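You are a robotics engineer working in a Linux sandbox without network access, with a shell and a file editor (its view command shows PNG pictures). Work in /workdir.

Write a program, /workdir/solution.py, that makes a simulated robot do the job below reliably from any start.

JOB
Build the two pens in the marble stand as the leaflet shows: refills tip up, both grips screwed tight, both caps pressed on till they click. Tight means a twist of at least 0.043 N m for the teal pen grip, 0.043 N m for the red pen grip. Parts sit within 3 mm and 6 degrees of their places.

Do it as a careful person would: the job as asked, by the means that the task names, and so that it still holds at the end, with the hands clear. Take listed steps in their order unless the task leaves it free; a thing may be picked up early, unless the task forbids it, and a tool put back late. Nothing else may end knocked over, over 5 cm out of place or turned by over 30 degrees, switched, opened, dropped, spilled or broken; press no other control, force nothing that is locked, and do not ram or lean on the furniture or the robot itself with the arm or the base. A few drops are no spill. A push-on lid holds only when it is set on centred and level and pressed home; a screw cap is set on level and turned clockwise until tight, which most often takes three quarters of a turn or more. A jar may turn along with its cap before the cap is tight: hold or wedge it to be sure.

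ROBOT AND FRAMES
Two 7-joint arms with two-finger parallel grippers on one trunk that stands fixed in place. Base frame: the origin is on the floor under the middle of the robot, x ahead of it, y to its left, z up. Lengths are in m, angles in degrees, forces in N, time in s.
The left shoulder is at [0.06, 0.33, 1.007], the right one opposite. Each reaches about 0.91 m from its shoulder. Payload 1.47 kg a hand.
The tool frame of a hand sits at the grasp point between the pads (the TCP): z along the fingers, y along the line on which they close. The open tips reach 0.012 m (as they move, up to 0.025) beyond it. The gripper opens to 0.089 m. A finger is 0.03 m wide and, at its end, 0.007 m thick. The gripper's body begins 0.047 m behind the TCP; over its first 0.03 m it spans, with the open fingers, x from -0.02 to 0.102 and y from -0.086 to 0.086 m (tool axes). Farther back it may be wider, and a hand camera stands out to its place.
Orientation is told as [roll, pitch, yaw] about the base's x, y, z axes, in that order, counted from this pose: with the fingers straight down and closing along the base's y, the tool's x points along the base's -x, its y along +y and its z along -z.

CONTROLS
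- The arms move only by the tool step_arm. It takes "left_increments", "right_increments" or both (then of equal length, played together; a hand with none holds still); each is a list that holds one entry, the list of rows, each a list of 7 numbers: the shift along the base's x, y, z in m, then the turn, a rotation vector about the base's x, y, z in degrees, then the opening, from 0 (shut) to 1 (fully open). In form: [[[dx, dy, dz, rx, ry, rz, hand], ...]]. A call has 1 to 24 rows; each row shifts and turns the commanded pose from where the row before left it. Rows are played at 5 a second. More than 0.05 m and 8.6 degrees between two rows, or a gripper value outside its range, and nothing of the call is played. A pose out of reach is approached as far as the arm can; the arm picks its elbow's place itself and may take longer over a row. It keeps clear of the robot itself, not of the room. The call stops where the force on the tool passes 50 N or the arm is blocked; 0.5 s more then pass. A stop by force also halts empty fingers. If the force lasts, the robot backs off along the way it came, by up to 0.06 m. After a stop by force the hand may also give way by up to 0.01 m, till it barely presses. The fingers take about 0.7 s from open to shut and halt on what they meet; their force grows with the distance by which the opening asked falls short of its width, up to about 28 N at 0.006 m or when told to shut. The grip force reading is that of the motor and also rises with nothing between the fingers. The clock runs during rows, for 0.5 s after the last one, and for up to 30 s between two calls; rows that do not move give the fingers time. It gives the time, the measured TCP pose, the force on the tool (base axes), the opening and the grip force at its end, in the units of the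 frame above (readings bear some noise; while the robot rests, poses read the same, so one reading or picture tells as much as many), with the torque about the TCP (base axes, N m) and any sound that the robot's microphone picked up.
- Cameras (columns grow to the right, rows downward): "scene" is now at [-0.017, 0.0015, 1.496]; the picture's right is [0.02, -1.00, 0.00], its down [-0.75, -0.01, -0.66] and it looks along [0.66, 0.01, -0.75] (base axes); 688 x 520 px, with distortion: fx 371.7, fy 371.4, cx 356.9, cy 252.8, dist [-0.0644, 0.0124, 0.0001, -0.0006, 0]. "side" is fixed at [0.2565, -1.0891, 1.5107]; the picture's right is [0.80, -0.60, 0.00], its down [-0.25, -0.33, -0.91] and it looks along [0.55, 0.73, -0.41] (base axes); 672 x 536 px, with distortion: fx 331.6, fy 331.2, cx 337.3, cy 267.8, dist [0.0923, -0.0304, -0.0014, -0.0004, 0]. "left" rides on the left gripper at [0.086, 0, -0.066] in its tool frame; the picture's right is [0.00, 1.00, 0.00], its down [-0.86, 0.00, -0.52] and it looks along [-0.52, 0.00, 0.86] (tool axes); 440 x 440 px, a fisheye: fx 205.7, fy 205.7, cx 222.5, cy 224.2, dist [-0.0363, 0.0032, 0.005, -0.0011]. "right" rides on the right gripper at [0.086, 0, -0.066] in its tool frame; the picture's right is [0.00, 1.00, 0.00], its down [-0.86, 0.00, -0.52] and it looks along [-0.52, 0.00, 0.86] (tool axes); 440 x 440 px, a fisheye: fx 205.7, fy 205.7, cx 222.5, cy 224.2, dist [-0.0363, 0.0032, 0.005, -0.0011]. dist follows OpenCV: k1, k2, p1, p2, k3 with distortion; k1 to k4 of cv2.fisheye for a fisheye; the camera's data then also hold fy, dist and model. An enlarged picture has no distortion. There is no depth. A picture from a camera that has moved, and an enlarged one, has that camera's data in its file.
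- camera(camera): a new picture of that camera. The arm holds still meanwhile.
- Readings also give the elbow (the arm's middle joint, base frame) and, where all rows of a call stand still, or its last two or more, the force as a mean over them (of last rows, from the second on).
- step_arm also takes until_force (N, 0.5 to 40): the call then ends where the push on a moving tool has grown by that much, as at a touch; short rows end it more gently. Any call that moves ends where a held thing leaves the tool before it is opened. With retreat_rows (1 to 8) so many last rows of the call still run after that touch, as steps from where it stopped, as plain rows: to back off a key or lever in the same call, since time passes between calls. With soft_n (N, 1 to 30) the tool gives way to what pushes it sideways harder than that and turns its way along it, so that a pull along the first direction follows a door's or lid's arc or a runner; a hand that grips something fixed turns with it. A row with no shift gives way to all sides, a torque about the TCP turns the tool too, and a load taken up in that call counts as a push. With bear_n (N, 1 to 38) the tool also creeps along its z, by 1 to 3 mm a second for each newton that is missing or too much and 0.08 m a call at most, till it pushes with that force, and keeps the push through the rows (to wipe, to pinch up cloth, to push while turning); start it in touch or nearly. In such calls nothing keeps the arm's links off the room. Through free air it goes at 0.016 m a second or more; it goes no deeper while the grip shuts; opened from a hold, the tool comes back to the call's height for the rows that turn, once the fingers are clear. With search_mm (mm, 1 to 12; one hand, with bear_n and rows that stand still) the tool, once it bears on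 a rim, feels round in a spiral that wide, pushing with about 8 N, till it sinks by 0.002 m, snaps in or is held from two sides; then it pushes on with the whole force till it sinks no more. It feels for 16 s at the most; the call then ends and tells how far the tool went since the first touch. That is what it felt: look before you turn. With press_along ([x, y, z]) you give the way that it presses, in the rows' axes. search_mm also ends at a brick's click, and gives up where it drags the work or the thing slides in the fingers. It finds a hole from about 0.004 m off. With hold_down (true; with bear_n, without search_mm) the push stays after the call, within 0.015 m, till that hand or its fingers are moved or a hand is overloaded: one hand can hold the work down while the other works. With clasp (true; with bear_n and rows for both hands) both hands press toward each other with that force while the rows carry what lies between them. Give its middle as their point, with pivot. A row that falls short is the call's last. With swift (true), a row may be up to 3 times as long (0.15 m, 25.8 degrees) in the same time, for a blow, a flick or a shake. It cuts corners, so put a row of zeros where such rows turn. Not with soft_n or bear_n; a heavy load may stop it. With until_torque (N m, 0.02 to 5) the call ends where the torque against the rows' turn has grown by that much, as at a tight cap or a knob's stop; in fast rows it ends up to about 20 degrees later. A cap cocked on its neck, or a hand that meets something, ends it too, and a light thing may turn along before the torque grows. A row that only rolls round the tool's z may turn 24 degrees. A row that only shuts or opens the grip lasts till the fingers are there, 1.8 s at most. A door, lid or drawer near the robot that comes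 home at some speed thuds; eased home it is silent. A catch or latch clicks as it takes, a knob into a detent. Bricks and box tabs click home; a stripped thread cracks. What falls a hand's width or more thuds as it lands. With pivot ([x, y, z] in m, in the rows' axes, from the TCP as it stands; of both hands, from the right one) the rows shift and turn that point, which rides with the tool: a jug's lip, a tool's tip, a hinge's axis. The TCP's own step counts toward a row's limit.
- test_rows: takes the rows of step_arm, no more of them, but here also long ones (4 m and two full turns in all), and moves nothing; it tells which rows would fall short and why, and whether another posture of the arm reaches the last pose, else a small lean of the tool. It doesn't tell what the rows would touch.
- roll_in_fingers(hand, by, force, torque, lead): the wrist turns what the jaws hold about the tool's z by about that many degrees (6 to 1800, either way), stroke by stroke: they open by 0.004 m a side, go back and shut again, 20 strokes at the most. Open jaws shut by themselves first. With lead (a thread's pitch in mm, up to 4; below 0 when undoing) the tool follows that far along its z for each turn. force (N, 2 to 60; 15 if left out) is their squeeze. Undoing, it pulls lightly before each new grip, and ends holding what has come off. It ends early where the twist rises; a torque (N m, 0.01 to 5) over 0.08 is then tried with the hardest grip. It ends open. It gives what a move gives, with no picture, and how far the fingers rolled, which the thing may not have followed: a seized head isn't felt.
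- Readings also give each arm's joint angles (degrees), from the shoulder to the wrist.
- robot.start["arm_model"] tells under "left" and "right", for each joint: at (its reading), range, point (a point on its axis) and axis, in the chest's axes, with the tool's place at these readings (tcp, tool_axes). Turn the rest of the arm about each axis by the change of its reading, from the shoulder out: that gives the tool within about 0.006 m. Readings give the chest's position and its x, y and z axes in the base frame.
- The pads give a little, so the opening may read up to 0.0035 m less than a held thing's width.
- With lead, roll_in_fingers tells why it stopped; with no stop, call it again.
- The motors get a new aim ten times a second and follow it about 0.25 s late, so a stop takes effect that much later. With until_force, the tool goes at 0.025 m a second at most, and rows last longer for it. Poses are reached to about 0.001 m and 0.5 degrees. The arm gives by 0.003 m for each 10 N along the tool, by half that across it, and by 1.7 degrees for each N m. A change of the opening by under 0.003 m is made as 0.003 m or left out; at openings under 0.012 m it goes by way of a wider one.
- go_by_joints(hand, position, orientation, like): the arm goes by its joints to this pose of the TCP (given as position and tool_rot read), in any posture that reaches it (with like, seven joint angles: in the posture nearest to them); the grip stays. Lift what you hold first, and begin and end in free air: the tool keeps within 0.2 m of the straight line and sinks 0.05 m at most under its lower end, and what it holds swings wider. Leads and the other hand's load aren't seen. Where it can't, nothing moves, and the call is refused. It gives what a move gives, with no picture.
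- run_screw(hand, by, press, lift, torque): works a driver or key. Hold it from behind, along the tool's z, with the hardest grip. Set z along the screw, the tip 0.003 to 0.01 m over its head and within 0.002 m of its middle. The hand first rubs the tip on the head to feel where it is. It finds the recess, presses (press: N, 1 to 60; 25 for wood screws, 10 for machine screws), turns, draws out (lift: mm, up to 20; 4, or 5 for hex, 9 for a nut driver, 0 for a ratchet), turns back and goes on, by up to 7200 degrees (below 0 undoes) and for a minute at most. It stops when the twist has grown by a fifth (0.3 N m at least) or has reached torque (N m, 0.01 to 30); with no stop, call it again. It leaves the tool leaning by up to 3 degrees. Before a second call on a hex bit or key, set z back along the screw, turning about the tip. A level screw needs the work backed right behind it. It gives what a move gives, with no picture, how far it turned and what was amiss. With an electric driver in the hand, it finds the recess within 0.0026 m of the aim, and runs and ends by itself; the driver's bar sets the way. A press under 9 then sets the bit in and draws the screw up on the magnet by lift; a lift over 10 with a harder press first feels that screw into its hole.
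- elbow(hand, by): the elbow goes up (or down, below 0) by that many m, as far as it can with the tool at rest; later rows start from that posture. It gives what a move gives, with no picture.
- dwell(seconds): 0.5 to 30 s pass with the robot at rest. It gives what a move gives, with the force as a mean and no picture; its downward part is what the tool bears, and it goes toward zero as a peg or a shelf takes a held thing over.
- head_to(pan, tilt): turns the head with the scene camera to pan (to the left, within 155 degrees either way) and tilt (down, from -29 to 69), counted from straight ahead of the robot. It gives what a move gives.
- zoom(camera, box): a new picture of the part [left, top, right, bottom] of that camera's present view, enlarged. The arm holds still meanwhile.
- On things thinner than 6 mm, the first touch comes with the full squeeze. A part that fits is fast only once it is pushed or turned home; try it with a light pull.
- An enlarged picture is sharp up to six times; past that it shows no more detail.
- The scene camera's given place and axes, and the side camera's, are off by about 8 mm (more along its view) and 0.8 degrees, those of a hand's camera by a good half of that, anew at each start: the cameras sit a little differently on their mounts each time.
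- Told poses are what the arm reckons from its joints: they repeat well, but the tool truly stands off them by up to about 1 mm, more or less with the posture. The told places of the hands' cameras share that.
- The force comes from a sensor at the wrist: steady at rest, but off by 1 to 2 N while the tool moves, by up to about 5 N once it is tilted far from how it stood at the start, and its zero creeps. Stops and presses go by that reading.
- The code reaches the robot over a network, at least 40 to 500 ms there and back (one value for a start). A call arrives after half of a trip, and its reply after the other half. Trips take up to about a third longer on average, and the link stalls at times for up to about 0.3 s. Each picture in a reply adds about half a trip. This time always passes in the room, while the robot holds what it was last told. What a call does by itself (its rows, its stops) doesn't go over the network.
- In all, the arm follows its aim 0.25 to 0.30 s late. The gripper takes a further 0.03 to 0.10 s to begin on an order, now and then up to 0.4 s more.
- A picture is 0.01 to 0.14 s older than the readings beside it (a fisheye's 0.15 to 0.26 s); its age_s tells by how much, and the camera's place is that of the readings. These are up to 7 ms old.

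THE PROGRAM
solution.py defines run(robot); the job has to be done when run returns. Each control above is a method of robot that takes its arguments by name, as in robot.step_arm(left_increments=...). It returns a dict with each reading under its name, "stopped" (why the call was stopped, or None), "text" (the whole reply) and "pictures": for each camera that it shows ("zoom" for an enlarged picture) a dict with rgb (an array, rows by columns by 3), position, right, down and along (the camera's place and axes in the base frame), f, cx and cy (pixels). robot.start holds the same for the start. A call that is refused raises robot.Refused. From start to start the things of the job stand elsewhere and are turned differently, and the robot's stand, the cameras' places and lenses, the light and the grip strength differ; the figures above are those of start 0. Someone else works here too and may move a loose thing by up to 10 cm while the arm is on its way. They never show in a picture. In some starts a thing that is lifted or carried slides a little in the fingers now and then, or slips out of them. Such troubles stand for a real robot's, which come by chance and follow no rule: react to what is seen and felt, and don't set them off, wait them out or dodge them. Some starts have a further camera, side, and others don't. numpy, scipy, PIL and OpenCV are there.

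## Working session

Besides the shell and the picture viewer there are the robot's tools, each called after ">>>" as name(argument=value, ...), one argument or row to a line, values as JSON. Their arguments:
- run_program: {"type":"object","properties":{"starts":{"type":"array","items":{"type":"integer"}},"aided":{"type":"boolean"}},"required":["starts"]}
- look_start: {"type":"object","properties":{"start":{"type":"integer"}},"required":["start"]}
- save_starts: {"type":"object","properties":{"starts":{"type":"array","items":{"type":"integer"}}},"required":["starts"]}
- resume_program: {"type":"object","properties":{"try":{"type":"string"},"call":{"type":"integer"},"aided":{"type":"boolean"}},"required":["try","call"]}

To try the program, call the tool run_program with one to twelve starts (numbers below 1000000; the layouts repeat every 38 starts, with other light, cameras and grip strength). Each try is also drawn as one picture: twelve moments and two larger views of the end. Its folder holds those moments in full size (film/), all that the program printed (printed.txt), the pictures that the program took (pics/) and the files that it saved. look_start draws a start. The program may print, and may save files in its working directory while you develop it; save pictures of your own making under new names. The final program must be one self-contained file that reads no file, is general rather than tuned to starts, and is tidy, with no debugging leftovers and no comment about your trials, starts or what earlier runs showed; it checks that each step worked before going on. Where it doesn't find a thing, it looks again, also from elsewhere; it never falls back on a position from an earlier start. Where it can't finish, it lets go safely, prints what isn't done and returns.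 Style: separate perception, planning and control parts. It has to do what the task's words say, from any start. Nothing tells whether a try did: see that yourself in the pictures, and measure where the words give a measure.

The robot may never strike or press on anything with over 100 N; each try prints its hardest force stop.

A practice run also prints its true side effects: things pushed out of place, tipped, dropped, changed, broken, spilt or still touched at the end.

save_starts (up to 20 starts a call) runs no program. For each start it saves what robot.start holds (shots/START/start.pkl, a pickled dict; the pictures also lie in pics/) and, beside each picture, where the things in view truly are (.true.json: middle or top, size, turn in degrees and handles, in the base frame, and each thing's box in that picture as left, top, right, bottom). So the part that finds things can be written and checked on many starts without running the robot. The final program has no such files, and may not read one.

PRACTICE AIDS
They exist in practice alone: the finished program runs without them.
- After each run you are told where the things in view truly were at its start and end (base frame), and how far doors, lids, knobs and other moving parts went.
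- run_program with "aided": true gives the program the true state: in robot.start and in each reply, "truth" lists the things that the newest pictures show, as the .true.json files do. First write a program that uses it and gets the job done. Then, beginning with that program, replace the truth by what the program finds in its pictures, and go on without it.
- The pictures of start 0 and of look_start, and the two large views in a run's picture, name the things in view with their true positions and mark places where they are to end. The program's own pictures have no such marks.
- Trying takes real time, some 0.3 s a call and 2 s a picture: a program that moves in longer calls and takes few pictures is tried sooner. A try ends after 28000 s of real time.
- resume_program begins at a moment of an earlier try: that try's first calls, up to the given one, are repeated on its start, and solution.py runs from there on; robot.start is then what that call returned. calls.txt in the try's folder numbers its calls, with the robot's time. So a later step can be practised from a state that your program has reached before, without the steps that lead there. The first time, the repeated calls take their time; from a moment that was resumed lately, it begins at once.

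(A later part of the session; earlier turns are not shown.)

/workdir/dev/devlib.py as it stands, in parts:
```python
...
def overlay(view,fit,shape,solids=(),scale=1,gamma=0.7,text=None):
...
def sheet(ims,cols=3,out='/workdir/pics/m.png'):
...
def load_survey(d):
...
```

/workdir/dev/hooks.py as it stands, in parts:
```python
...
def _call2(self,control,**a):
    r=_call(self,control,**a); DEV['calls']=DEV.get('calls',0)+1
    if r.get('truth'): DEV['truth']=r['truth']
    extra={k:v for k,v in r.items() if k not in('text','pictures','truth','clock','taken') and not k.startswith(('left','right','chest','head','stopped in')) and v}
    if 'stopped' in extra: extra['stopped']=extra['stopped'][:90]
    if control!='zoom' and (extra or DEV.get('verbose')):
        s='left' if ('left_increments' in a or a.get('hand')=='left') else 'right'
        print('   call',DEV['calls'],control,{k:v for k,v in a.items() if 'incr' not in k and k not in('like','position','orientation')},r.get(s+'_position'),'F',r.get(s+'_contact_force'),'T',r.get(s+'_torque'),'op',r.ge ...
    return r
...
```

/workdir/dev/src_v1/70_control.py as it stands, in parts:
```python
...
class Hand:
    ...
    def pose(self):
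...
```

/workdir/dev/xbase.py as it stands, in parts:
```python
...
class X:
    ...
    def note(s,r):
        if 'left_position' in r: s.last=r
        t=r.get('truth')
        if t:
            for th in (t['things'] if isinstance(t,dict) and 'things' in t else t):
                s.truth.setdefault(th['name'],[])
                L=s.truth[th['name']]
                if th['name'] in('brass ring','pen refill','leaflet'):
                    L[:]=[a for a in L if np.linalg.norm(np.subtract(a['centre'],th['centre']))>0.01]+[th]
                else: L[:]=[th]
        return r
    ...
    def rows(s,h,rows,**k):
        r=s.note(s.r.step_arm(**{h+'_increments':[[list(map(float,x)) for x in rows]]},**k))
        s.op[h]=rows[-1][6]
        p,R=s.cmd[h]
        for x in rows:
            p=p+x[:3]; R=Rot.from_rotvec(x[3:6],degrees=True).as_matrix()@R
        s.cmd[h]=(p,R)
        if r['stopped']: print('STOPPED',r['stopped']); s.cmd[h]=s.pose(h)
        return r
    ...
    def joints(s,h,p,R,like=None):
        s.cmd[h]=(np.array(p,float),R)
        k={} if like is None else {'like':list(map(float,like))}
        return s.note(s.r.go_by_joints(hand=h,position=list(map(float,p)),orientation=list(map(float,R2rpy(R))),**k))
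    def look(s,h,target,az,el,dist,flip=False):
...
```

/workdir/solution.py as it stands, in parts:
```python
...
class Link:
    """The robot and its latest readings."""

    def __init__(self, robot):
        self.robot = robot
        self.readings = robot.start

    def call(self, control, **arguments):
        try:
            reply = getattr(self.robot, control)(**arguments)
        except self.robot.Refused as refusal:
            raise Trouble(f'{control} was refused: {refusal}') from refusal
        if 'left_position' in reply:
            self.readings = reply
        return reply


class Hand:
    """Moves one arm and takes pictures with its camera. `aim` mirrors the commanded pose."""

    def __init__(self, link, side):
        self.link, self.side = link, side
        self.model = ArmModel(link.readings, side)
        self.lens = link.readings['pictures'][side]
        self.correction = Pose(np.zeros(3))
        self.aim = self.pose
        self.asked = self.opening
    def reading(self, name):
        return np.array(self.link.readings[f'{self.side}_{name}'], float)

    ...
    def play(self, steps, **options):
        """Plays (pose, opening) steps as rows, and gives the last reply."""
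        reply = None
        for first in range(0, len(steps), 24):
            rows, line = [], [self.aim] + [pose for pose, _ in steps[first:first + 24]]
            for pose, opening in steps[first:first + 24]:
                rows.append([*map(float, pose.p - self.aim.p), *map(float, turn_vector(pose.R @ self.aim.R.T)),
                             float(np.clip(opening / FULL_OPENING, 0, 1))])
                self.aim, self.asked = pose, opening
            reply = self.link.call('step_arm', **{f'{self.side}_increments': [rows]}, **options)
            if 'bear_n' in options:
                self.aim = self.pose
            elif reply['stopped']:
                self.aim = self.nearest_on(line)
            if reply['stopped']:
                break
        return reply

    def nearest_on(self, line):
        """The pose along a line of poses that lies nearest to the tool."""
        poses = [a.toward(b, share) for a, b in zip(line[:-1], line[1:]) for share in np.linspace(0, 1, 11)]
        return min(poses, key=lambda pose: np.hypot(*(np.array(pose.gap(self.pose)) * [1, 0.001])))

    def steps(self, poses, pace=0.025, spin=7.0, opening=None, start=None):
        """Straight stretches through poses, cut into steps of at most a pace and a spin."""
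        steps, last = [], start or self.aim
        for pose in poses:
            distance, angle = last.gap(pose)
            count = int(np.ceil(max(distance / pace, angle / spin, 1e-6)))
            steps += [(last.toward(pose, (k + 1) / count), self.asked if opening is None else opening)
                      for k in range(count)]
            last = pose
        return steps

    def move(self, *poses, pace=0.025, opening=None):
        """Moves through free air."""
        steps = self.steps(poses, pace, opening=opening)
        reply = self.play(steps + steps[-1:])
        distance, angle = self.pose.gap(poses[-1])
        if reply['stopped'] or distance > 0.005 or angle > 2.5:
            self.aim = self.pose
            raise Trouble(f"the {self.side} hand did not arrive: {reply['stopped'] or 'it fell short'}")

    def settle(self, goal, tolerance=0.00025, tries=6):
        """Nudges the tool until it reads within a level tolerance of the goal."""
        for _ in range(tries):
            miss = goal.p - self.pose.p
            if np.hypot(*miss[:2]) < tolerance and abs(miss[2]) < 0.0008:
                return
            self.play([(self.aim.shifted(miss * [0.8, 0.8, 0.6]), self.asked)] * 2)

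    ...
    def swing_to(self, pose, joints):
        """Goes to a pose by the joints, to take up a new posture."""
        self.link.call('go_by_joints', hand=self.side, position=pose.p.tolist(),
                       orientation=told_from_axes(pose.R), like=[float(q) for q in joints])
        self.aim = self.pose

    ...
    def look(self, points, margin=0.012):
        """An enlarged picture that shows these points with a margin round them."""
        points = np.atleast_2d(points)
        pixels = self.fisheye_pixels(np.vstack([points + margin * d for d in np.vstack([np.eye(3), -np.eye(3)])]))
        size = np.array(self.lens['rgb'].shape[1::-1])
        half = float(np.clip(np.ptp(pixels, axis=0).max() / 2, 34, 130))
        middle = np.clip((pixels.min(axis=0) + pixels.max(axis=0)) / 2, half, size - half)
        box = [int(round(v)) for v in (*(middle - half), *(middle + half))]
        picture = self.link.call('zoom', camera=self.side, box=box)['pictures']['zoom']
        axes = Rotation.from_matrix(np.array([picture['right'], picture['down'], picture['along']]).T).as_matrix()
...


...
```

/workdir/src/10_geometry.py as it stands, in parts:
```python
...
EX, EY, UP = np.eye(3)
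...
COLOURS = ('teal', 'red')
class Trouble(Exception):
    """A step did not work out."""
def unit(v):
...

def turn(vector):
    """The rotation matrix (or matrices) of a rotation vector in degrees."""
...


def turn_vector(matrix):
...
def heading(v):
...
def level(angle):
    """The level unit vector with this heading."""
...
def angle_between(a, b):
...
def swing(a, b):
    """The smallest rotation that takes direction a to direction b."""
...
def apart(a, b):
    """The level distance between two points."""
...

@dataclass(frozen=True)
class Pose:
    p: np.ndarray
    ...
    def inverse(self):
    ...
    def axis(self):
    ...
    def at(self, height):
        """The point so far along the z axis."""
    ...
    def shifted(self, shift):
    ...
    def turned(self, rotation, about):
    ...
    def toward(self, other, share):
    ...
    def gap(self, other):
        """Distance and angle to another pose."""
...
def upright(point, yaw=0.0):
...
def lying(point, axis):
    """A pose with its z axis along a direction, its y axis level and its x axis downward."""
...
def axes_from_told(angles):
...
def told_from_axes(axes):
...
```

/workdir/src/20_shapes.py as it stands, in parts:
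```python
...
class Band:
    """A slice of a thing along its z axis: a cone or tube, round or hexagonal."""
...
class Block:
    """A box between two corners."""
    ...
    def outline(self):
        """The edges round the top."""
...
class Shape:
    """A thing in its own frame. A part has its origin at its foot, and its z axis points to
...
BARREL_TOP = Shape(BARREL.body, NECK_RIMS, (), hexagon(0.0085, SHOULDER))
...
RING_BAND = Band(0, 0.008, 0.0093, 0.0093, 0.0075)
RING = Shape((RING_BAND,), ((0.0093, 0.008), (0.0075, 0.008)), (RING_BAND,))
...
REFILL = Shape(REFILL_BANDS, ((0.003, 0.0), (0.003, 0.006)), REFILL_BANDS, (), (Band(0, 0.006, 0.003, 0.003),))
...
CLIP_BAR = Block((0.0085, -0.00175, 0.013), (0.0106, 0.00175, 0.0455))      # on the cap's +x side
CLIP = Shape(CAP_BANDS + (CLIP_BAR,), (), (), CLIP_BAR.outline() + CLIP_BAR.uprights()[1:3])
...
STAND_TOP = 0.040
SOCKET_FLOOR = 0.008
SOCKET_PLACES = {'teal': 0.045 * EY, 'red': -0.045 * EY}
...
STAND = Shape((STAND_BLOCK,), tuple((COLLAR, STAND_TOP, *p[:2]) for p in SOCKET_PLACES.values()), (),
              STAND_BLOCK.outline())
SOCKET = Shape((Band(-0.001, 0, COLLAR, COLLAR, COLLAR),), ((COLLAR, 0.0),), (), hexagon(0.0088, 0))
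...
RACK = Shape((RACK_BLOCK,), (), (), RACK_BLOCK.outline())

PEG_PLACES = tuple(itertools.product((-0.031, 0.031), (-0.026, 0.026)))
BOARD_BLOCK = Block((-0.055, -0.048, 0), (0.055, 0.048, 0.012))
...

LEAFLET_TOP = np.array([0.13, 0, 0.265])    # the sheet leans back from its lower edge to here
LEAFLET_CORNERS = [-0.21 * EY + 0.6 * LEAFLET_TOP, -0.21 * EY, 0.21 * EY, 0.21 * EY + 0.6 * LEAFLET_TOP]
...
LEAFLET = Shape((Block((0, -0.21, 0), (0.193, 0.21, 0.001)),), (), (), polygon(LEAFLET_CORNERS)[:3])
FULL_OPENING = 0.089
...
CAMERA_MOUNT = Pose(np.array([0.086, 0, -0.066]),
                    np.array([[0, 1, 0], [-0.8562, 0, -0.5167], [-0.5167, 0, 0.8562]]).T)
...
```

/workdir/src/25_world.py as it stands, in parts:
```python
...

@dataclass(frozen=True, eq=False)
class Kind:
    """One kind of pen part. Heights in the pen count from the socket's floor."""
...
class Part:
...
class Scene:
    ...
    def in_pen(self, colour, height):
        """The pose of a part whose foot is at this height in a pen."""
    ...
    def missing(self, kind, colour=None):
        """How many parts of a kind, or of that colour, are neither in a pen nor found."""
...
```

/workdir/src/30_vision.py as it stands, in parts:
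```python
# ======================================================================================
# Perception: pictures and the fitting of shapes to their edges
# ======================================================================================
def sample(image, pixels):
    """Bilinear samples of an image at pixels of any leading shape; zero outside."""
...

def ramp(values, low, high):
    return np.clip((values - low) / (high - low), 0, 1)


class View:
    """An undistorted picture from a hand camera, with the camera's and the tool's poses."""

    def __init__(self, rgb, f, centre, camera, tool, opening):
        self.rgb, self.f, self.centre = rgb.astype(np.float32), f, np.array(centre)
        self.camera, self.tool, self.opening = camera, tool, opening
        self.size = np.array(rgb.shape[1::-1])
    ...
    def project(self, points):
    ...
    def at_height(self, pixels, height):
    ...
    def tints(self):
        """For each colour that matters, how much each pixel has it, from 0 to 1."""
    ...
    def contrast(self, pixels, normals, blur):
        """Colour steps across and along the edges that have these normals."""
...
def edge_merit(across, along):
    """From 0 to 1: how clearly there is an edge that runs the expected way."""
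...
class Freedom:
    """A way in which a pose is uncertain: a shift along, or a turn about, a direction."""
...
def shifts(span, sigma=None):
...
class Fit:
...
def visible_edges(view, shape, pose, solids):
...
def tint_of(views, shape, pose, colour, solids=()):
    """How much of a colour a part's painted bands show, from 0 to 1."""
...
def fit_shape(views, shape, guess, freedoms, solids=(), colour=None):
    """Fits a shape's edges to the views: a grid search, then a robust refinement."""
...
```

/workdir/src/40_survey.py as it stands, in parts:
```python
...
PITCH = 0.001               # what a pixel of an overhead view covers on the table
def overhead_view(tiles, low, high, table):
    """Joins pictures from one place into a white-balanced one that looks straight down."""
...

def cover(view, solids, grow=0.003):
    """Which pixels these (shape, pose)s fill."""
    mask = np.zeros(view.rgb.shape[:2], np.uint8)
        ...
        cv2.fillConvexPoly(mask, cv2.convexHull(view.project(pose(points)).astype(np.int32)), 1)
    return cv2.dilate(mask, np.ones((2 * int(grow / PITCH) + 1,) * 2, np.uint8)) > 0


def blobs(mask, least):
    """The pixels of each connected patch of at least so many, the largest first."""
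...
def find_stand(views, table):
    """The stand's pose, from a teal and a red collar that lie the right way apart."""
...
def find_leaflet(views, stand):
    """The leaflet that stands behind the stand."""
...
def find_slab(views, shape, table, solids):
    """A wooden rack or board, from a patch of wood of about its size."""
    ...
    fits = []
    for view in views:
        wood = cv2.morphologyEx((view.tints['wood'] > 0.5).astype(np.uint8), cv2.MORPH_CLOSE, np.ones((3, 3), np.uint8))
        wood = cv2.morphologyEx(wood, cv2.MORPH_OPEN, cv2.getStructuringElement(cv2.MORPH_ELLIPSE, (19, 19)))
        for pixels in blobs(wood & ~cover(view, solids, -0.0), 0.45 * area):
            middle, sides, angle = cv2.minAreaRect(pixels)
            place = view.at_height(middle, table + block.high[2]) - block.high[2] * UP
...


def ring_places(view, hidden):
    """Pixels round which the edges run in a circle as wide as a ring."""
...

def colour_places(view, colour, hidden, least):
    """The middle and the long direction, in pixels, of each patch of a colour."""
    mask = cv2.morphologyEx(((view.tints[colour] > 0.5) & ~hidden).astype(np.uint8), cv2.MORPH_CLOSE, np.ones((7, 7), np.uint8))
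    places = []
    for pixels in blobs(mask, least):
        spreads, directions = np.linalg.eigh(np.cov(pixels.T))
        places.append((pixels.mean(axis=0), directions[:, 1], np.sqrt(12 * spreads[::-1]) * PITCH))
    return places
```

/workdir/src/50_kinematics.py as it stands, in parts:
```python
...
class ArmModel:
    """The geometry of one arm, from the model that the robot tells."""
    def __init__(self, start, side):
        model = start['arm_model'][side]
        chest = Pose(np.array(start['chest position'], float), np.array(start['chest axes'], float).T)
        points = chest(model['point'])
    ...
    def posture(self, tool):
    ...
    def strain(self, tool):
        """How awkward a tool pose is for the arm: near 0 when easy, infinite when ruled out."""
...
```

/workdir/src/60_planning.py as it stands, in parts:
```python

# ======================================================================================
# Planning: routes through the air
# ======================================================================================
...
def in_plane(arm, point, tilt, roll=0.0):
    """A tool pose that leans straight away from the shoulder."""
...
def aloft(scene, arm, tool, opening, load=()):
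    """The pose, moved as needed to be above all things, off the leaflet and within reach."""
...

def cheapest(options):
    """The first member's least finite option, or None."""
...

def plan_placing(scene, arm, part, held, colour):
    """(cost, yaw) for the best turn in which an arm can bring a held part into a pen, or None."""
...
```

```bash
cd /workdir && python - <<'E'
p='src/40_survey.py'; s=open(p).read()
old=s[s.index("        wood = cv2.morphologyEx((view.tints['wood']"):s.index("            middle, sides, angle")]
new='''        wood = (view.tints['wood'] > 0.5) & (view.rgb.max(axis=2) > 130) | (view.tints['teal'] + view.tints['red'] > 0.5)
        wood = cv2.morphologyEx((wood & ~cover(view, solids)).astype(np.uint8), cv2.MORPH_CLOSE, disc(0.011))
        for pixels in blobs(cv2.morphologyEx(wood, cv2.MORPH_OPEN, disc(0.045)), 0.45 * area):
'''
s=s.replace(old,new)
s=s.replace('''def cover(view''','''def disc(width):
    return cv2.getStructuringElement(cv2.MORPH_ELLIPSE, (2 * int(width / 2 / PITCH) + 1,) * 2)


def cover(view''')
s=s.replace("cv2.dilate(mask, np.ones((2 * int(grow / PITCH) + 1,) * 2, np.uint8)) > 0","cv2.dilate(mask, disc(2 * grow)) > 0")
open(p,'w').write(s)
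E
cat > dev/a11.py <<'E'
exec(open('/workdir/dev/devlib.py').read())
import time
ims=[]
for d in sys.argv[1:]:
    V,T=load_survey('/workdir/runs/'+d)
    O=[overhead_view(V[s],(0.36,-0.44),(0.90,0.44),0.74) for s in V]
    S=[find_stand([o],0.74) for o in O]
    for o,st in zip(O,S): o.camera=o.camera.shifted(np.r_[S[0].p[:2],0.74]-st.p)
    st=upright(np.r_[S[0].p[:2],0.74],S[0].yaw)
    t0=time.time(); lf=find_leaflet(O,st)
    sol=[(STAND,st),(LEAFLET,lf)]
    r=find_slab(O,RACK,0.74,sol); b=find_slab(O,BOARD,0.74,sol+([(RACK,r)] if r else [])); print(d,st.p.round(3),lf.p.round(3),r and (r.p.round(3),round(r.yaw)),b and (b.p.round(3),round(b.yaw)),time.time()-t0)
    print([(t['name'],t['centre'],t['yaw']) for t in T if 'rack' in t['name'] or 'board' in t['name']])
    for o in O[1:] if d.endswith('9') else O[:1]:
        im=overlay(o,Fit(b,0,[]),BOARD) if b else o.rgb.clip(0,255).astype('u1')
        ims+= [im]
sheet([cv2.resize(i,None,fx=0.8,fy=0.8,interpolation=cv2.INTER_AREA) for i in ims],2)
E
python dev/a11.py 023_start39 023_start67 023_start84 023_start123
```

```text
023_start39 [0.72  0.036 0.74 ] [0.802 0.008 0.74 ] (array([0.603, 0.24 , 0.74 ]), 11) (array([ 0.685, -0.154,  0.74 ]), 0) 2.449246644973755
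[('barrel rack', [0.602, 0.239, 0.754], -79.0), ('peg board', [0.687, -0.156, 0.752], -90.0)]
023_start67 [ 0.723 -0.057  0.74 ] [ 0.854 -0.052  0.74 ] (array([0.677, 0.156, 0.74 ]), 20) (array([ 0.596, -0.235,  0.74 ]), 7) 2.3620502948760986
[('peg board', [0.595, -0.245, 0.752], -82.0), ('barrel rack', [0.672, 0.149, 0.754], -69.0)]
023_start84 [ 0.722 -0.02   0.74 ] [ 0.831 -0.021  0.74 ] (array([0.63 , 0.158, 0.74 ]), 13) (array([ 0.739, -0.224,  0.74 ]), 0) 2.301982879638672
[('barrel rack', [0.628, 0.163, 0.754], -76.0)]
023_start123 [ 0.721 -0.118  0.74 ] [ 0.802 -0.136  0.74 ] (array([0.632, 0.106, 0.74 ]), -1) (array([ 0.623, -0.298,  0.74 ]), -10) 2.1843955516815186
[('barrel rack', [0.632, 0.109, 0.754], -91.0), ('peg board', [0.621, -0.295, 0.752], -101.0)]
```

View /workdir/pics/m.png

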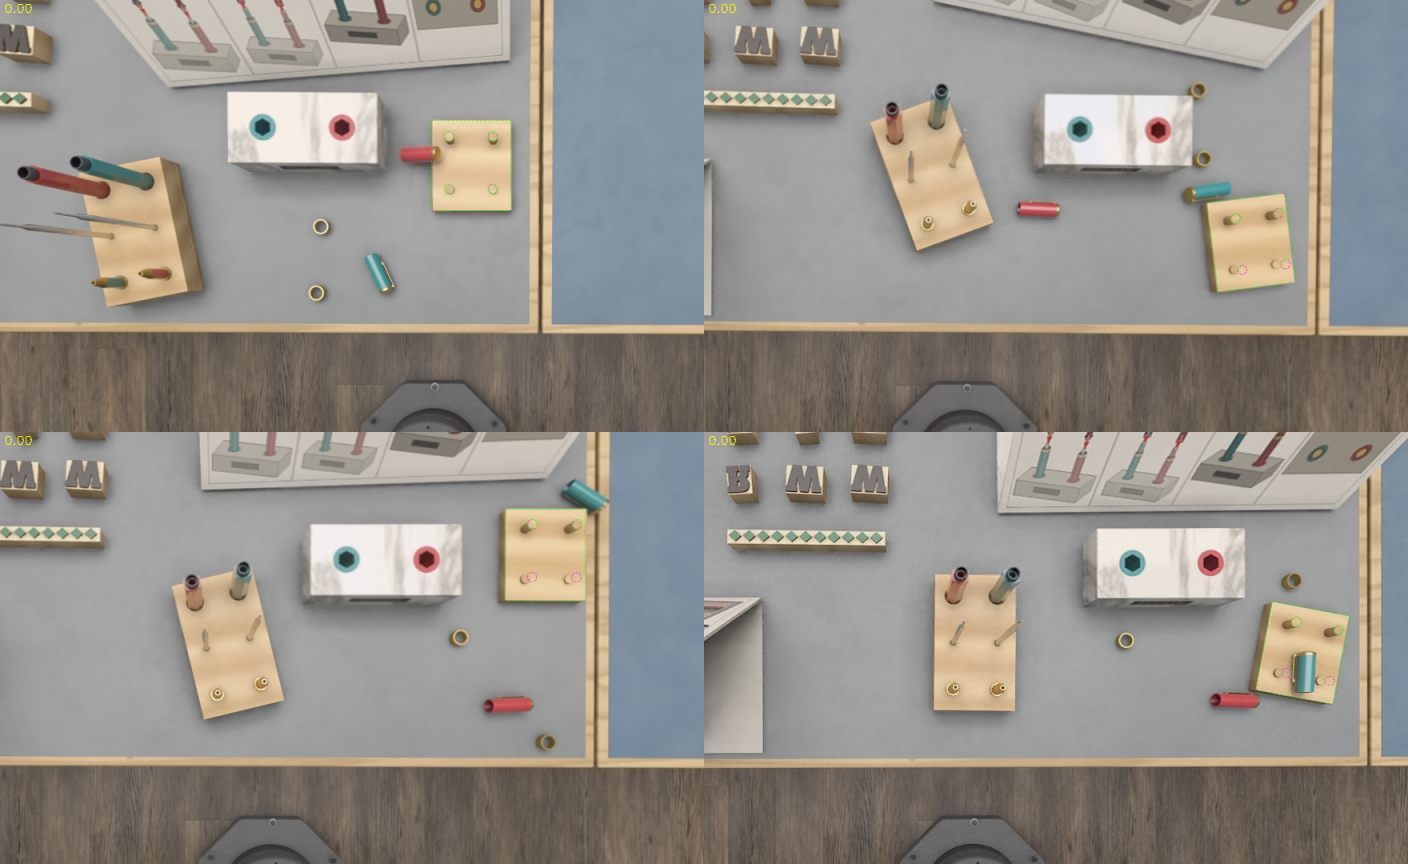

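```bash
cd /workdir && cat > dev/a12.py <<'E'
exec(open('/workdir/dev/devlib.py').read())
ims=[]
for d,B in (('023_start39',(.687,-.156,0)),('023_start123',(.621,-.295,-11)),('023_start84',(.737,-.218,0))):
    V,T=load_survey('/workdir/runs/'+d)
    g=upright([B[0],B[1],.74],B[2]); TOP=Shape(BOARD.body,(),(),BOARD_BLOCK.outline())
    vs=[]
    for s in V:
        v=max(V[s],key=lambda v:np.minimum(v.project(g.p),440-v.project(g.p)).min())
        f=fit_shape([v],TOP,g,shifts(.02)+[Freedom(UP,4,5,g.p),Freedom(unit(g.p-v.camera.p),0,.02)])
        v.camera=Pose(g(f.pose.inverse(v.camera.p)),g.R@f.pose.R.T@v.camera.R); vs.append(v)
        c=v.project(g.at(.012)).astype(int); im=v.rgb[max(c[1]-70,0):c[1]+70,max(c[0]-70,0):c[0]+70].astype('u1'); ims.append(cv2.resize(im,None,fx=3,fy=3,interpolation=cv2.INTER_CUBIC))
    for x,y in PEG_PLACES:
        best=max(((fit_shape(vs,Shape((Band(-.001,0,r,r),),((r,0),)),g@upright([x,y,h]),shifts(.003)+[Freedom(UP,.003,.005)]),r) for r in(.0045,.0055,.0065) for h in(.018,.024)),key=lambda f:f[0].quality)
        print(d,(g.inverse(best[0].pose.p)*1000).round(1),best[1],round(best[0].quality,2))
sheet(ims,3)
E
python dev/a12.py
```

```text
023_start39 [-31.6 -24.1  13.2] 0.0055 0.72
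023_start39 [-30.7  26.2  13.8] 0.0055 1.0
023_start39 [ 29.3 -25.9  14.1] 0.0055 0.8
023_start39 [28.6 26.2 13.9] 0.0045 0.79
023_start123 [-30.2 -27.2  14.5] 0.0055 0.95
023_start123 [-30.   26.2  13.9] 0.0065 0.96
023_start123 [ 30.4 -26.2  24.1] 0.0055 0.9
023_start123 [30.4 26.5 24.4] 0.0055 1.0
023_start84 [-31.4 -23.7  14.6] 0.0055 0.72
023_start84 [-30.7  27.3  14.9] 0.0055 1.0
023_start84 [ 28.9 -25.8  15.2] 0.0055 0.85
023_start84 [28.3 26.3 14.8] 0.0045 0.83
```

View /workdir/pics/m.png

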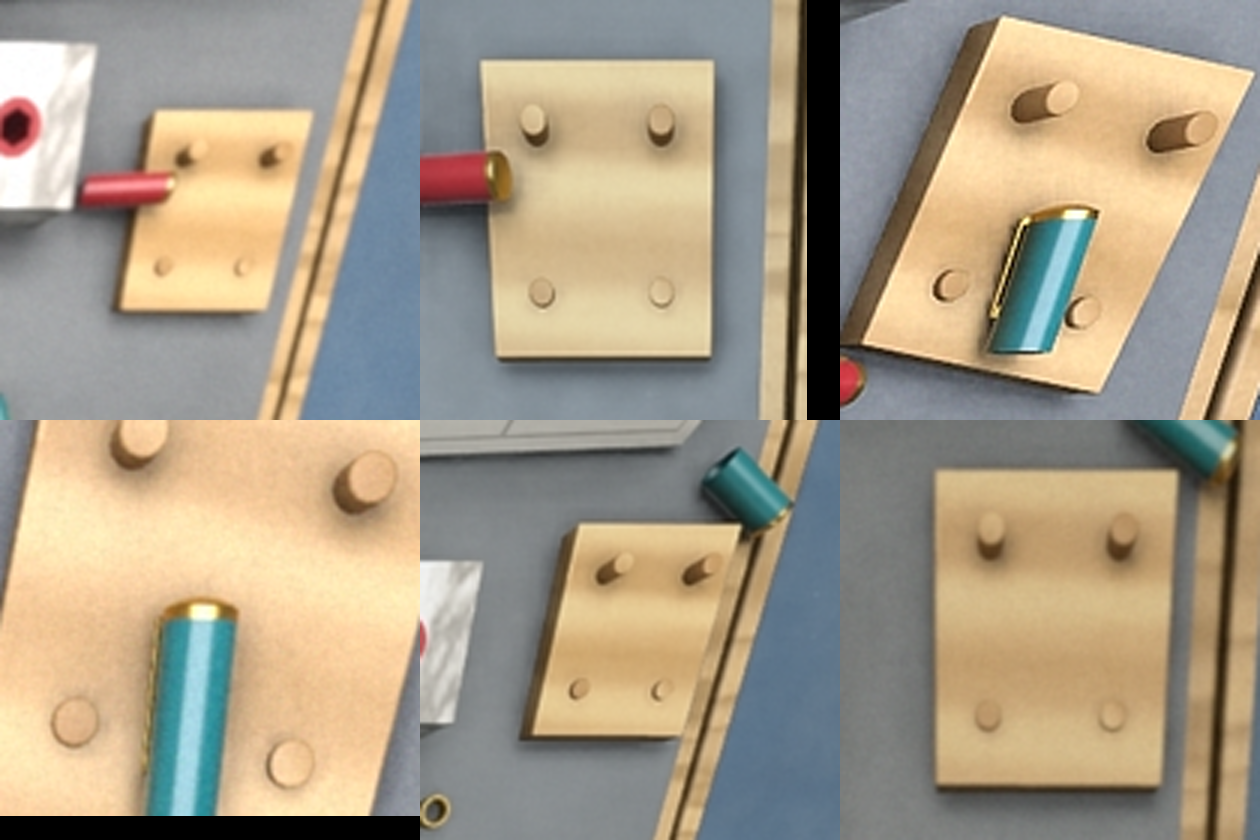

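```bash
cd /workdir && python - <<'E'
p='src/20_shapes.py'; s=open(p).read()
old=s[s.index("PEG_PLACES = "):s.index("LEAFLET_TOP =")]
new='''PEG_TOPS = tuple((x, y, z) for x, z in ((-0.030, 0.015), (0.030, 0.024)) for y in (-0.026, 0.026))
BOARD_BLOCK = Block((-0.055, -0.048, 0), (0.055, 0.048, 0.012))
BOARD = Shape((BOARD_BLOCK, *(Block((x - 0.005, y - 0.005, 0.012), (x + 0.005, y + 0.005, z)) for x, y, z in PEG_TOPS)),
              tuple((0.0055, z, x, y) for x, y, z in PEG_TOPS), (), BOARD_BLOCK.outline())

'''
s=s.replace(old,new)
open(p,'w').write(s)
E
sed -i 's/PEG_PLACES/PEG_TOPS/' dev/a12.py
ls runs/021_start12/pics runs/022_start12/pics runs/020_start12/pics | tail -30; cat dev/e12.py | cut -c1-200
```

```text
runs/020_start12/pics:
560_zoom.json
560_zoom.png
562_zoom.json
562_zoom.png

runs/021_start12/pics:
555_zoom.json
555_zoom.png

runs/022_start12/pics:
560_zoom.json
560_zoom.png
def run(robot):
    link,L,R=attach12(robot); h=L; h.asked=0; m=h.model
    show(h); print(h.reading('tool_rot'), m.forward(h.joints)[0].gap(h.pose))
    q0=h.joints; P0=h.pose
    def test(T):
        d=T.p-h.aim.p; r=turn_vector(T.R@h.aim.R.T)
        print('   TEST',robot.test_rows(left_increments=[[[*map(float,d),*map(float,r),0.0]]])['text'][:420].replace('\n',' | '))
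    for q in ([38,13,-9,143,13,-43,-38],[38,13,-9,143,13,-43,0],[38,13,-9,135,13,-43,-38],[38,13,-9,143,0,-43,-38],[38,13,-9,143,13,-20,-38],[38,13,-9,143,13,-43,-74],[38,13,-9,143,13,-43,38]):
        q=np.array(q,float); T=m.forward(q)[0]; test(T)
        try:
            h.swing_to(T,q); print('ok',T.p.round(3),q,h.joints.round()); h.swing_to(P0,q0)
        except Trouble as e: print('refused',T.p.round(3),q,np.round(told_from_axes(T.R)))
```

```bash
cd /workdir && python - <<'E'
p='src/40_survey.py'; s=open(p).read()
old=s[s.index("def colour_places("):]
new='''def colour_places(view, colour, hidden, least):
    """The middle pixel and the long direction of each patch of a colour."""
    mask = cv2.morphologyEx(((view.tints[colour] > 0.5) & ~hidden).astype(np.uint8), cv2.MORPH_CLOSE, disc(0.007))
    places = []
    for pixels in blobs(mask, least):
        column, row = np.linalg.eigh(np.cov(pixels.T))[1][:, 1]
        places.append((pixels.mean(axis=0), np.array([row, column, 0])))
    return places


def taken_up(scene, view):
    """The pixels of an overhead view that are off the table or show something known."""
    parts = [(shape, pose) for shape, pose in scene.solids() if shape not in (STAND, RACK, BOARD)]
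    collars = [(SOCKET, scene.in_pen(colour, STAND_TOP - SOCKET_FLOOR)) for colour in COLOURS]
    return cover(view, parts + collars + ([(LEAFLET, scene.leaflet)] if scene.leaflet else []))


def resting(scene, kind, pose):
    """The pose, brought down on to what the part rests on if it is about level with that."""
    stands = pose.axis[2] > 0.8
    middle = pose.at(kind.shape.length / 2)
    height = scene.support(middle) + (kind.shape.length / 2 if stands else kind.radius)
    if abs(middle[2] - height) > 0.003 or not (stands or abs(pose.axis[2]) < 0.08):
        return pose
    flat = pose if stands else pose.turned(swing(pose.axis, pose.axis * [1, 1, 0]), middle)
    return flat.shifted((height - middle[2]) * UP)


def fit_loose(views, kind, colour, guess, solids):
    """Fits a part in the first view, and then its height and slope in all views."""
    middle = guess.at(kind.shape.length / 2)
    spin = [] if guess.axis[2] > 0.8 and kind is not BARRELS else [Freedom(UP, 16, 20, middle)]
    pose = fit_shape(views[:1], kind.shape, guess, shifts(0.006, 0.01) + spin, solids, colour).pose
    middle = pose.at(kind.shape.length / 2)
    ray = unit(middle - views[0].camera.p)
    freedoms = shifts(0.001, 0.003) + [Freedom(ray, 0.014, 0.012)]
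    if guess.axis[2] < 0.8:
        freedoms += [Freedom(UP, 0, 5, middle), Freedom(unit(np.cross(ray, pose.axis)), 20, 20, middle)]
    return fit_shape(views, kind.shape, pose, freedoms, solids, colour)


def guesses_for(scene, kind, view, pixel, direction):
    """Ways in which a part may lie or stand so that its colour shows at a pixel."""
    band = kind.shape.painted[0]
    along, support = (band.z0 + band.z1) / 2, scene.support(view.at_height(pixel, scene.table + 0.015))
    middle = view.at_height(pixel, support + kind.radius)
    on_a_flat = upright(np.zeros(3), 90 if kind is BARRELS else 0)
    return ([lying(middle - along * axis, axis) @ on_a_flat for axis in (direction, -direction)]
            + [upright(view.at_height(pixel, support + along) - along * UP)])


def identify(scene, views, colour, candidates):
    """The best of the (kind, guess) candidates as a Part, or None if none of them fits."""
    options = []
    for kind, guess in candidates:
        fit = fit_loose(views, kind, colour, guess, scene.solids())
        tint = tint_of(views, kind.shape, fit.pose, colour, scene.solids()) if colour else 1.0
        if fit.quality > 0.45 and tint > 0.25:
            options.append((-fit.quality - 0.3 * tint, Part(kind, colour if kind.coloured else None, resting(scene, kind, fit.pose))))
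    best = cheapest(options)
    return best and best[1]


def find_racked(scene, views):
    """The parts that stand in the rack."""
    slots = [Part(kind, None, scene.rack @ upright([kind.slot[0], y, kind.slot[1]]))
             for kind in KINDS if kind.slot for y in RACK_COLUMNS]
    found = []
    for part in slots:
        shape = part.kind.shape
        solids = scene.solids() + [(other.kind.shape, other.pose) for other in slots if other is not part]
        fits = [fit_shape([view], shape, part.pose, shifts(0.002, 0.003), solids) for view in views]
        tints = {colour: max(tint_of([view], shape, fit.pose, colour, solids) for view, fit in zip(views, fits))
                 for colour in COLOURS}
        colour = max(tints, key=tints.get) if part.kind.coloured else None
        if max(fit.quality for fit in fits) > 0.5 and scene.missing(part.kind, colour) > 0:
            found.append(Part(part.kind, colour, part.pose))
    return found


def find_loose(scene, view, close_up):
    """Adds the missing parts that an overhead view shows to the scene."""
    def add(colour, candidates, reach):
        place = candidates[0][1].at(candidates[0][0].shape.length / 2)
        if all(apart(place, part.middle) > 0.01 for part in scene.loose):
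            part = identify(scene, close_up(place, reach), colour, candidates)
            scene.loose += [part] if part else []

    for colour in COLOURS:
        for pixel, direction in colour_places(view, colour, taken_up(scene, view), 60):
            kinds = [kind for kind in KINDS if kind.coloured and scene.missing(kind, colour) > 0]
            if kinds:
                add(colour, [(kind, guess) for kind in kinds for guess in guesses_for(scene, kind, view, pixel, direction)],
                    0.015 + max(kind.shape.length for kind in kinds) / 2)
    for pixel in ring_places(view, taken_up(scene, view)) if scene.missing(RINGS) > 0 else ():
        if scene.missing(RINGS) > 0:
            support = scene.support(view.at_height(pixel, scene.table + 0.015))
            add(None, [(RINGS, upright(view.at_height(pixel, support + RING_BAND.z1) - RING_BAND.z1 * UP))], 0.02)
    for pixel, _ in colour_places(view, 'blue', taken_up(scene, view), 6):
        if scene.missing(REFILLS) > 0:
            guess = guesses_for(scene, REFILLS, view, pixel, EX)[0]
            fit = fit_shape([view], REFILL, guess, shifts(0.002) + [Freedom(UP, 180, 1e4, guess.at(0.003))], scene.solids())
            if fit.quality > 0.4:
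                add('blue', [(REFILLS, fit.pose)], 0.075)


def survey(scene, views, close_up):
    """Finds the leaflet, rack, board and loose parts anew in overhead views.

    close_up(place, reach) gives enlarged views of a place, the steepest first."""
    scene.loose = []
    scene.leaflet = find_leaflet(views, scene.stand)
    known = [(STAND, scene.stand)] + ([(LEAFLET, scene.leaflet)] if scene.leaflet else [])
    scene.rack = find_slab(views, RACK, scene.table, known)
    scene.board = find_slab(views, BOARD, scene.table, known + ([(RACK, scene.rack)] if scene.rack else []))
    if scene.rack:
        scene.loose += find_racked(scene, close_up(scene.rack.at(0.06), 0.09))
    for view in views:
        find_loose(scene, view, close_up)
'''
s=s.replace(old,new)
open(p,'w').write(s)

p='src/60_planning.py'; s=open(p).read()
a=s.index("def cheapest(options)"); b=s.index("def plan_placing")
cheap=s[a:b]; s=s[:a]+s[b:]
s=s.replace('''# ======================================================================================
# Planning: grasps''','''def viewpoint(scene, arm, target, opening):
    """A tool pose aloft from which the camera sees a point at a slant, best from the front."""
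    options = []
    for side, tilt in itertools.product((0, -30, 30, -60, 60), (30, 20)):
        eye = target - 0.14 * level(side)
        tool = in_plane(arm, eye - (in_plane(arm, eye, tilt) @ CAMERA_MOUNT).p + eye, tilt)
        tool = aloft(scene, arm, Pose(np.r_[tool.p[:2], target[2]], tool.R), opening)
        camera = tool @ CAMERA_MOUNT
        off_axis = angle_between(camera.axis, target - camera.p)
        options.append((min(arm.strain(tool), 20) + abs(side) / 30 + max(off_axis - 45, 0) / 5, tool))
    return cheapest(options)[1]


# ======================================================================================
# Planning: grasps''')
open(p,'w').write(s)
p='src/10_geometry.py'; s=open(p).read()
s=s.replace('''def turn(vector):''','''def ramp(values, low, high):
    return np.clip((values - low) / (high - low), 0, 1)


def cheapest(options):
    """Of (cost, ...) options the one with the least finite cost, or None."""
    return min((option for option in options if np.isfinite(option[0])), key=lambda option: option[0], default=None)


def turn(vector):''')
open(p,'w').write(s)
p='src/30_vision.py'; s=open(p).read()
s=s.replace('''def ramp(values, low, high):
    return np.clip((values - low) / (high - low), 0, 1)


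''','')
open(p,'w').write(s)
p='src/20_shapes.py'; s=open(p).read()
s=s.replace("@dataclass(frozen=True)\nclass Shape:","@dataclass(frozen=True, eq=False)\nclass Shape:")
open(p,'w').write(s)
E
cat > src/45_closeup.py <<'E'


# ======================================================================================
# Perception: measuring from close by
# ======================================================================================

def find_sockets(view, stand):
    """Fits of both sockets in one view of a camera that may be a little off its told place."""
    ray = unit(stand.at(STAND_TOP) - view.camera.p)
    stand = fit_shape([view], STAND, stand, shifts(0.016) + [Freedom(ray, 0.02, 0.02), Freedom(UP, 0, 3, stand.p)]).pose
    guesses = [stand @ upright(SOCKET_PLACES[colour] + STAND_TOP * UP) for colour in COLOURS]
    return [fit_shape([view], SOCKET, guess, shifts(0.003, 0.008) + [Freedom(unit(guess.p - view.camera.p), 0.006, 0.02)])
            for guess in guesses]


def refind(view, scene, part, span):
    """The pose of a loose part that is about where it was last seen, or None."""
    shape = BARREL_TOP if part.kind is BARRELS and part.stands else part.kind.shape
    freedoms = shifts(span) + [Freedom(UP, 0, 0.0004)]
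    if part.kind is BARRELS or not part.stands:
        freedoms.append(Freedom(UP, 6, 8, part.middle))
    fit = fit_shape([view], shape, part.pose, freedoms, scene.solids([part]))
    return fit.pose if fit.quality > 0.5 else None


def find_in_hand(views, kind, guess, solids):
    """The pose of a held, upright part, which may have slid or swung between the pads."""
    tool = views[0].tool
    across, forward = tool.R[:, 1], unit(np.cross(UP, tool.R[:, 1]))
    pivot = guess.at(guess.inverse(tool.at(0.012))[2])
    swinging = 2.0 if kind.shape.length > 0.04 else 0.5
    always = [Freedom(across, 0.0012, 0.001), Freedom(forward, 0, 0.5, pivot)]
    always += [Freedom(UP, 0, 2, pivot)] if kind is BARRELS else []
    firm, slid = (fit_shape(views, kind.shape, guess, always + freedoms, solids) for freedoms in (
        [Freedom(forward, 0.0015, 0.002), Freedom(UP, 0, 0.0002), Freedom(across, swinging, swinging, pivot)],
        [Freedom(forward, 0.003, 0.002), Freedom(UP, 0.012, 0.006), Freedom(across, 8, 5, pivot)]))
    fit = firm if firm.quality > slid.quality - 0.06 else slid
    return fit.pose if fit.quality > 0.45 else None


def find_pen(view, scene, colour, feature, solids):
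    """Where a pen's axis passes through its socket, its barrel's top or its ring, or None."""
    height = {SOCKET: STAND_TOP - SOCKET_FLOOR, BARREL_TOP: 0.0, RING: RINGS.seat}[feature]
    guess = scene.in_pen(colour, height)
    own = [part for part in scene.pens[colour] if part.kind.shape.body == feature.body]
    freedoms = shifts(0.004) + [Freedom(UP, 0, 0.0003)] + ([Freedom(UP, 4, 4, guess.p)] if feature is BARREL_TOP else [])
    fit = fit_shape([view], feature, guess, freedoms, scene.solids(own) + list(solids))
    return fit.pose.p - height * UP if fit.quality > 0.45 else None


def find_on_pen(view, scene, colour, kind):
    """How high the foot of a part stands in a pen, or None if it isn't seen there."""
    feature = {BARRELS: SOCKET, RINGS: BARREL_TOP, REFILLS: BARREL_TOP}.get(kind, RING)
    expected = scene.in_pen(colour, kind.seat)
    own = [part for part in scene.pens[colour] if part.kind is kind]
    floor = find_pen(view, scene, colour, feature, [] if own else [(kind.shape, expected)])
    if floor is None:
        return None
    guess = Pose(floor + (kind.seat + 0.003) * UP, expected.R)
    sideways = unit(np.cross(UP, guess.p - view.camera.p))
    freedoms = [Freedom(UP, 0.007, 0.02), Freedom(sideways, 0.001, 0.001)]
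    freedoms += [Freedom(UP, 4, 4, guess.p)] if kind is BARRELS else []
    fit = fit_shape([view], kind.shape, guess, freedoms, scene.solids(own))
    return fit.pose.p[2] - floor[2] if fit.quality > 0.45 else None


def find_clip(view, cap, colour):
    """The heading of the clip of an upright cap; if none is seen, it is on the far side."""
    toward_eye = heading(view.camera.p - cap.p)
    options = []
    for yaw in toward_eye + np.arange(-110, 111, 2):
        pose = upright(cap.p, yaw)
        points, normals = visible_edges(view, CLIP, pose, ())
        bar = pose([(CLIP_BAR.high[0], 0, z) for z in np.linspace(0.016, 0.040, 12)])
        tints = [sample(view.tints[tint], view.project(bar)).mean() for tint in (colour, 'wood')]
        if len(points) > 12:
            merit = edge_merit(*view.contrast(view.project(points), normals, 1.2)).mean()
            options.append((0.4 * tints[0] - 0.2 * tints[1] - merit, pose))
    cost, pose = cheapest(options)
    fit = fit_shape([view], CLIP, pose, [Freedom(UP, 0, 4, pose.p)])
    return fit.pose.yaw if cost < -0.3 and fit.quality > 0.5 else toward_eye + 180
E
cat > src/70_control.py <<'E'


# ======================================================================================
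# Control: one hand with its camera
# ======================================================================================

class Link:
    """The robot and its latest readings."""

    def __init__(self, robot):
        self.robot = robot
        self.readings = robot.start

    def call(self, control, **arguments):
        try:
            reply = getattr(self.robot, control)(**arguments)
        except self.robot.Refused as refusal:
            raise Trouble(f'{control} was refused: {refusal}') from refusal
        if 'left_position' in reply:
            self.readings = reply
        return reply


class Hand:
    """Moves one arm and takes pictures with its camera. `aim` mirrors the commanded pose."""

    def __init__(self, link, side):
        self.link, self.side = link, side
        self.arm = ArmModel(link.readings, side)
        self.lens = link.readings['pictures'][side]
        self.correction = Pose(np.zeros(3))
        self.aim = self.pose
        self.asked = self.opening

    def reading(self, name):
        return np.array(self.link.readings[f'{self.side}_{name}'], float)

    @property
    def pose(self):
        return Pose(self.reading('position'), axes_from_told(self.reading('tool_rot')))

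    @property
    def opening(self):
        return float(self.reading('opening'))

    @property
    def force(self):
        return self.reading('contact_force')

    def play(self, poses, **options):
        """Plays poses as rows, with the opening last asked for, and gives the last reply."""
        for first in range(0, len(poses), 24):
            line = [self.aim, *poses[first:first + 24]]
            rows = [[*map(float, b.p - a.p), *map(float, turn_vector(b.R @ a.R.T)), min(self.asked / FULL_OPENING, 1.0)]
                    for a, b in zip(line[:-1], line[1:])]
            reply = self.link.call('step_arm', **{f'{self.side}_increments': [rows]}, **options)
            self.aim = self.pose if 'bear_n' in options else self.nearest_on(line) if reply['stopped'] else line[-1]
            if reply['stopped']:
                break
        return reply

    def nearest_on(self, line):
        """The pose along a line of poses that lies nearest to the tool."""
        poses = [a.toward(b, share) for a, b in zip(line[:-1], line[1:]) for share in np.linspace(0, 1, 11)]
        return min(poses, key=lambda pose: np.hypot(*(np.array(pose.gap(self.pose)) * [1, 0.001])))

    def cut(self, poses, pace, spin=8.0):
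        """Straight stretches through poses, cut into steps of at most a pace and a spin."""
        steps, last = [], self.aim
        for pose in poses:
            distance, angle = last.gap(pose)
            count = int(np.ceil(max(distance / pace, angle / spin, 1e-6)))
            steps += [last.toward(pose, (k + 1) / count) for k in range(count)]
            last = pose
        return steps

    def move(self, *poses, pace=0.025):
        """Moves through free air."""
        reply = self.play(self.cut(poses + poses[-1:], pace))
        distance, angle = self.pose.gap(poses[-1])
        if not reply['stopped'] and (distance > 0.0015 or angle > 0.7):
            self.aim = self.pose
            reply = self.play(self.cut(poses[-1:] * 2, pace))
            distance, angle = self.pose.gap(poses[-1])
        if reply['stopped'] or distance > 0.005 or angle > 2.5:
            self.aim = self.pose
            raise Trouble(f"the {self.side} hand did not arrive: {reply['stopped'] or 'it fell short'}")

    def follow(self, legs):
        """Moves along the legs of a route, and pauses at its corners so as not to cut them."""
        poses = []
        for leg in legs:
            if max(np.array(leg[0].gap(leg[-1])) / [0.0005, 0.2]) > 1:
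                poses += leg[1:] + leg[-1:]
        if poses:
            self.move(*poses[:-1], pace=0.04)

    def settle(self, goal, tolerance=0.00025, tries=6):
        """Nudges the tool until it reads within a level tolerance of the goal."""
        for _ in range(tries):
            miss = goal.p - self.pose.p
            if np.hypot(*miss[:2]) < tolerance and abs(miss[2]) < 0.0008:
                return
            self.play([self.aim.shifted(miss * [0.8, 0.8, 0.6])] * 2)

    def feel_down(self, depth, force, pace=0.002):
        """Goes down by a depth unless it meets a force first; tells whether it met one."""
        return bool(self.play(self.cut([self.aim.shifted(-depth * UP)], pace), until_force=force)['stopped'])

    def search_down(self, width):
        """Feels round in a spiral for the hole that the held part has just missed."""
        self.play([self.aim] * 3, bear_n=8, search_mm=1000 * width, press_along=[0, 0, -1])

    def grip(self, opening):
        self.asked = opening
        self.play([self.aim] * 2)

    def swing_to(self, pose, joints):
        """Goes to a pose by the joints, to take up a new posture."""
        self.link.call('go_by_joints', hand=self.side, position=pose.p.tolist(),
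                       orientation=told_from_axes(pose.R), like=[float(q) for q in joints])
        self.aim = self.pose

    def fisheye_pixels(self, points):
        local = (self.pose @ CAMERA_MOUNT @ self.correction).inverse(points)
        off_axis = np.hypot(local[:, 0], local[:, 1]) + 1e-9
        angle = np.arctan2(off_axis, local[:, 2])
        bent = angle * (1 + sum(k * angle ** (2 * n + 2) for n, k in enumerate(self.lens['dist'])))
        return np.array([self.lens['cx'], self.lens['cy']]) + local[:, :2] * (self.lens['f'] * bent / off_axis)[:, None]

    def look(self, points, margin=0.012):
        """An enlarged picture that shows these points with a margin round them."""
        points = np.atleast_2d(points)
        pixels = self.fisheye_pixels(np.vstack([points + margin * d for d in np.vstack([np.eye(3), -np.eye(3)])]))
        size = np.array(self.lens['rgb'].shape[1::-1])
        half = float(np.clip(np.ptp(pixels, axis=0).max() / 2, 34, 130))
        middle = np.clip((pixels.min(axis=0) + pixels.max(axis=0)) / 2, half, size - half)
        box = [int(round(v)) for v in (*(middle - half), *(middle + half))]
        picture = self.link.call('zoom', camera=self.side, box=box)['pictures']['zoom']
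        axes = Rotation.from_matrix(np.array([picture['right'], picture['down'], picture['along']]).T).as_matrix()
        camera = Pose(np.array(picture['position']), axes).toward(self.pose @ CAMERA_MOUNT, 0.5)
        return View(picture['rgb'], picture['f'], (picture['cx'], picture['cy']), camera @ self.correction,
                    camera @ CAMERA_MOUNT.inverse, self.opening)
E
grep -n "class View" -A12 dev/src_v1/30_vision.py | head -30; cat runs/022_start12/pics/560_zoom.json
```

```text
15:class View:
16-    """An undistorted picture from a hand camera, with the camera's and the tool's poses."""
17-
18-    def __init__(self, picture, camera, tool, opening):
19-        self.rgb = picture['rgb'].astype(np.float32)
20-        self.f = picture['f']
21-        self.centre = np.array([picture['cx'], picture['cy']])
22-        self.camera, self.tool, self.opening = camera, tool, opening
23-        self._slopes = {}
24-
25-    def project(self, points):
26-        local = (points - self.camera.p) @ self.camera.R
27-        return self.centre + self.f * local[..., :2] / np.maximum(local[..., 2:], 1e-3)
{"position": [0.6607, 0.0868, 0.9818], "right": [0.1777, -0.9841, -0.0], "down": [-0.9841, -0.1777, -0.0045], "along": [0.0044, 0.0008, -1.0], "f": 721.3, "cx": 219.8, "cy": -20.4, "age_s": 0.199}
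```

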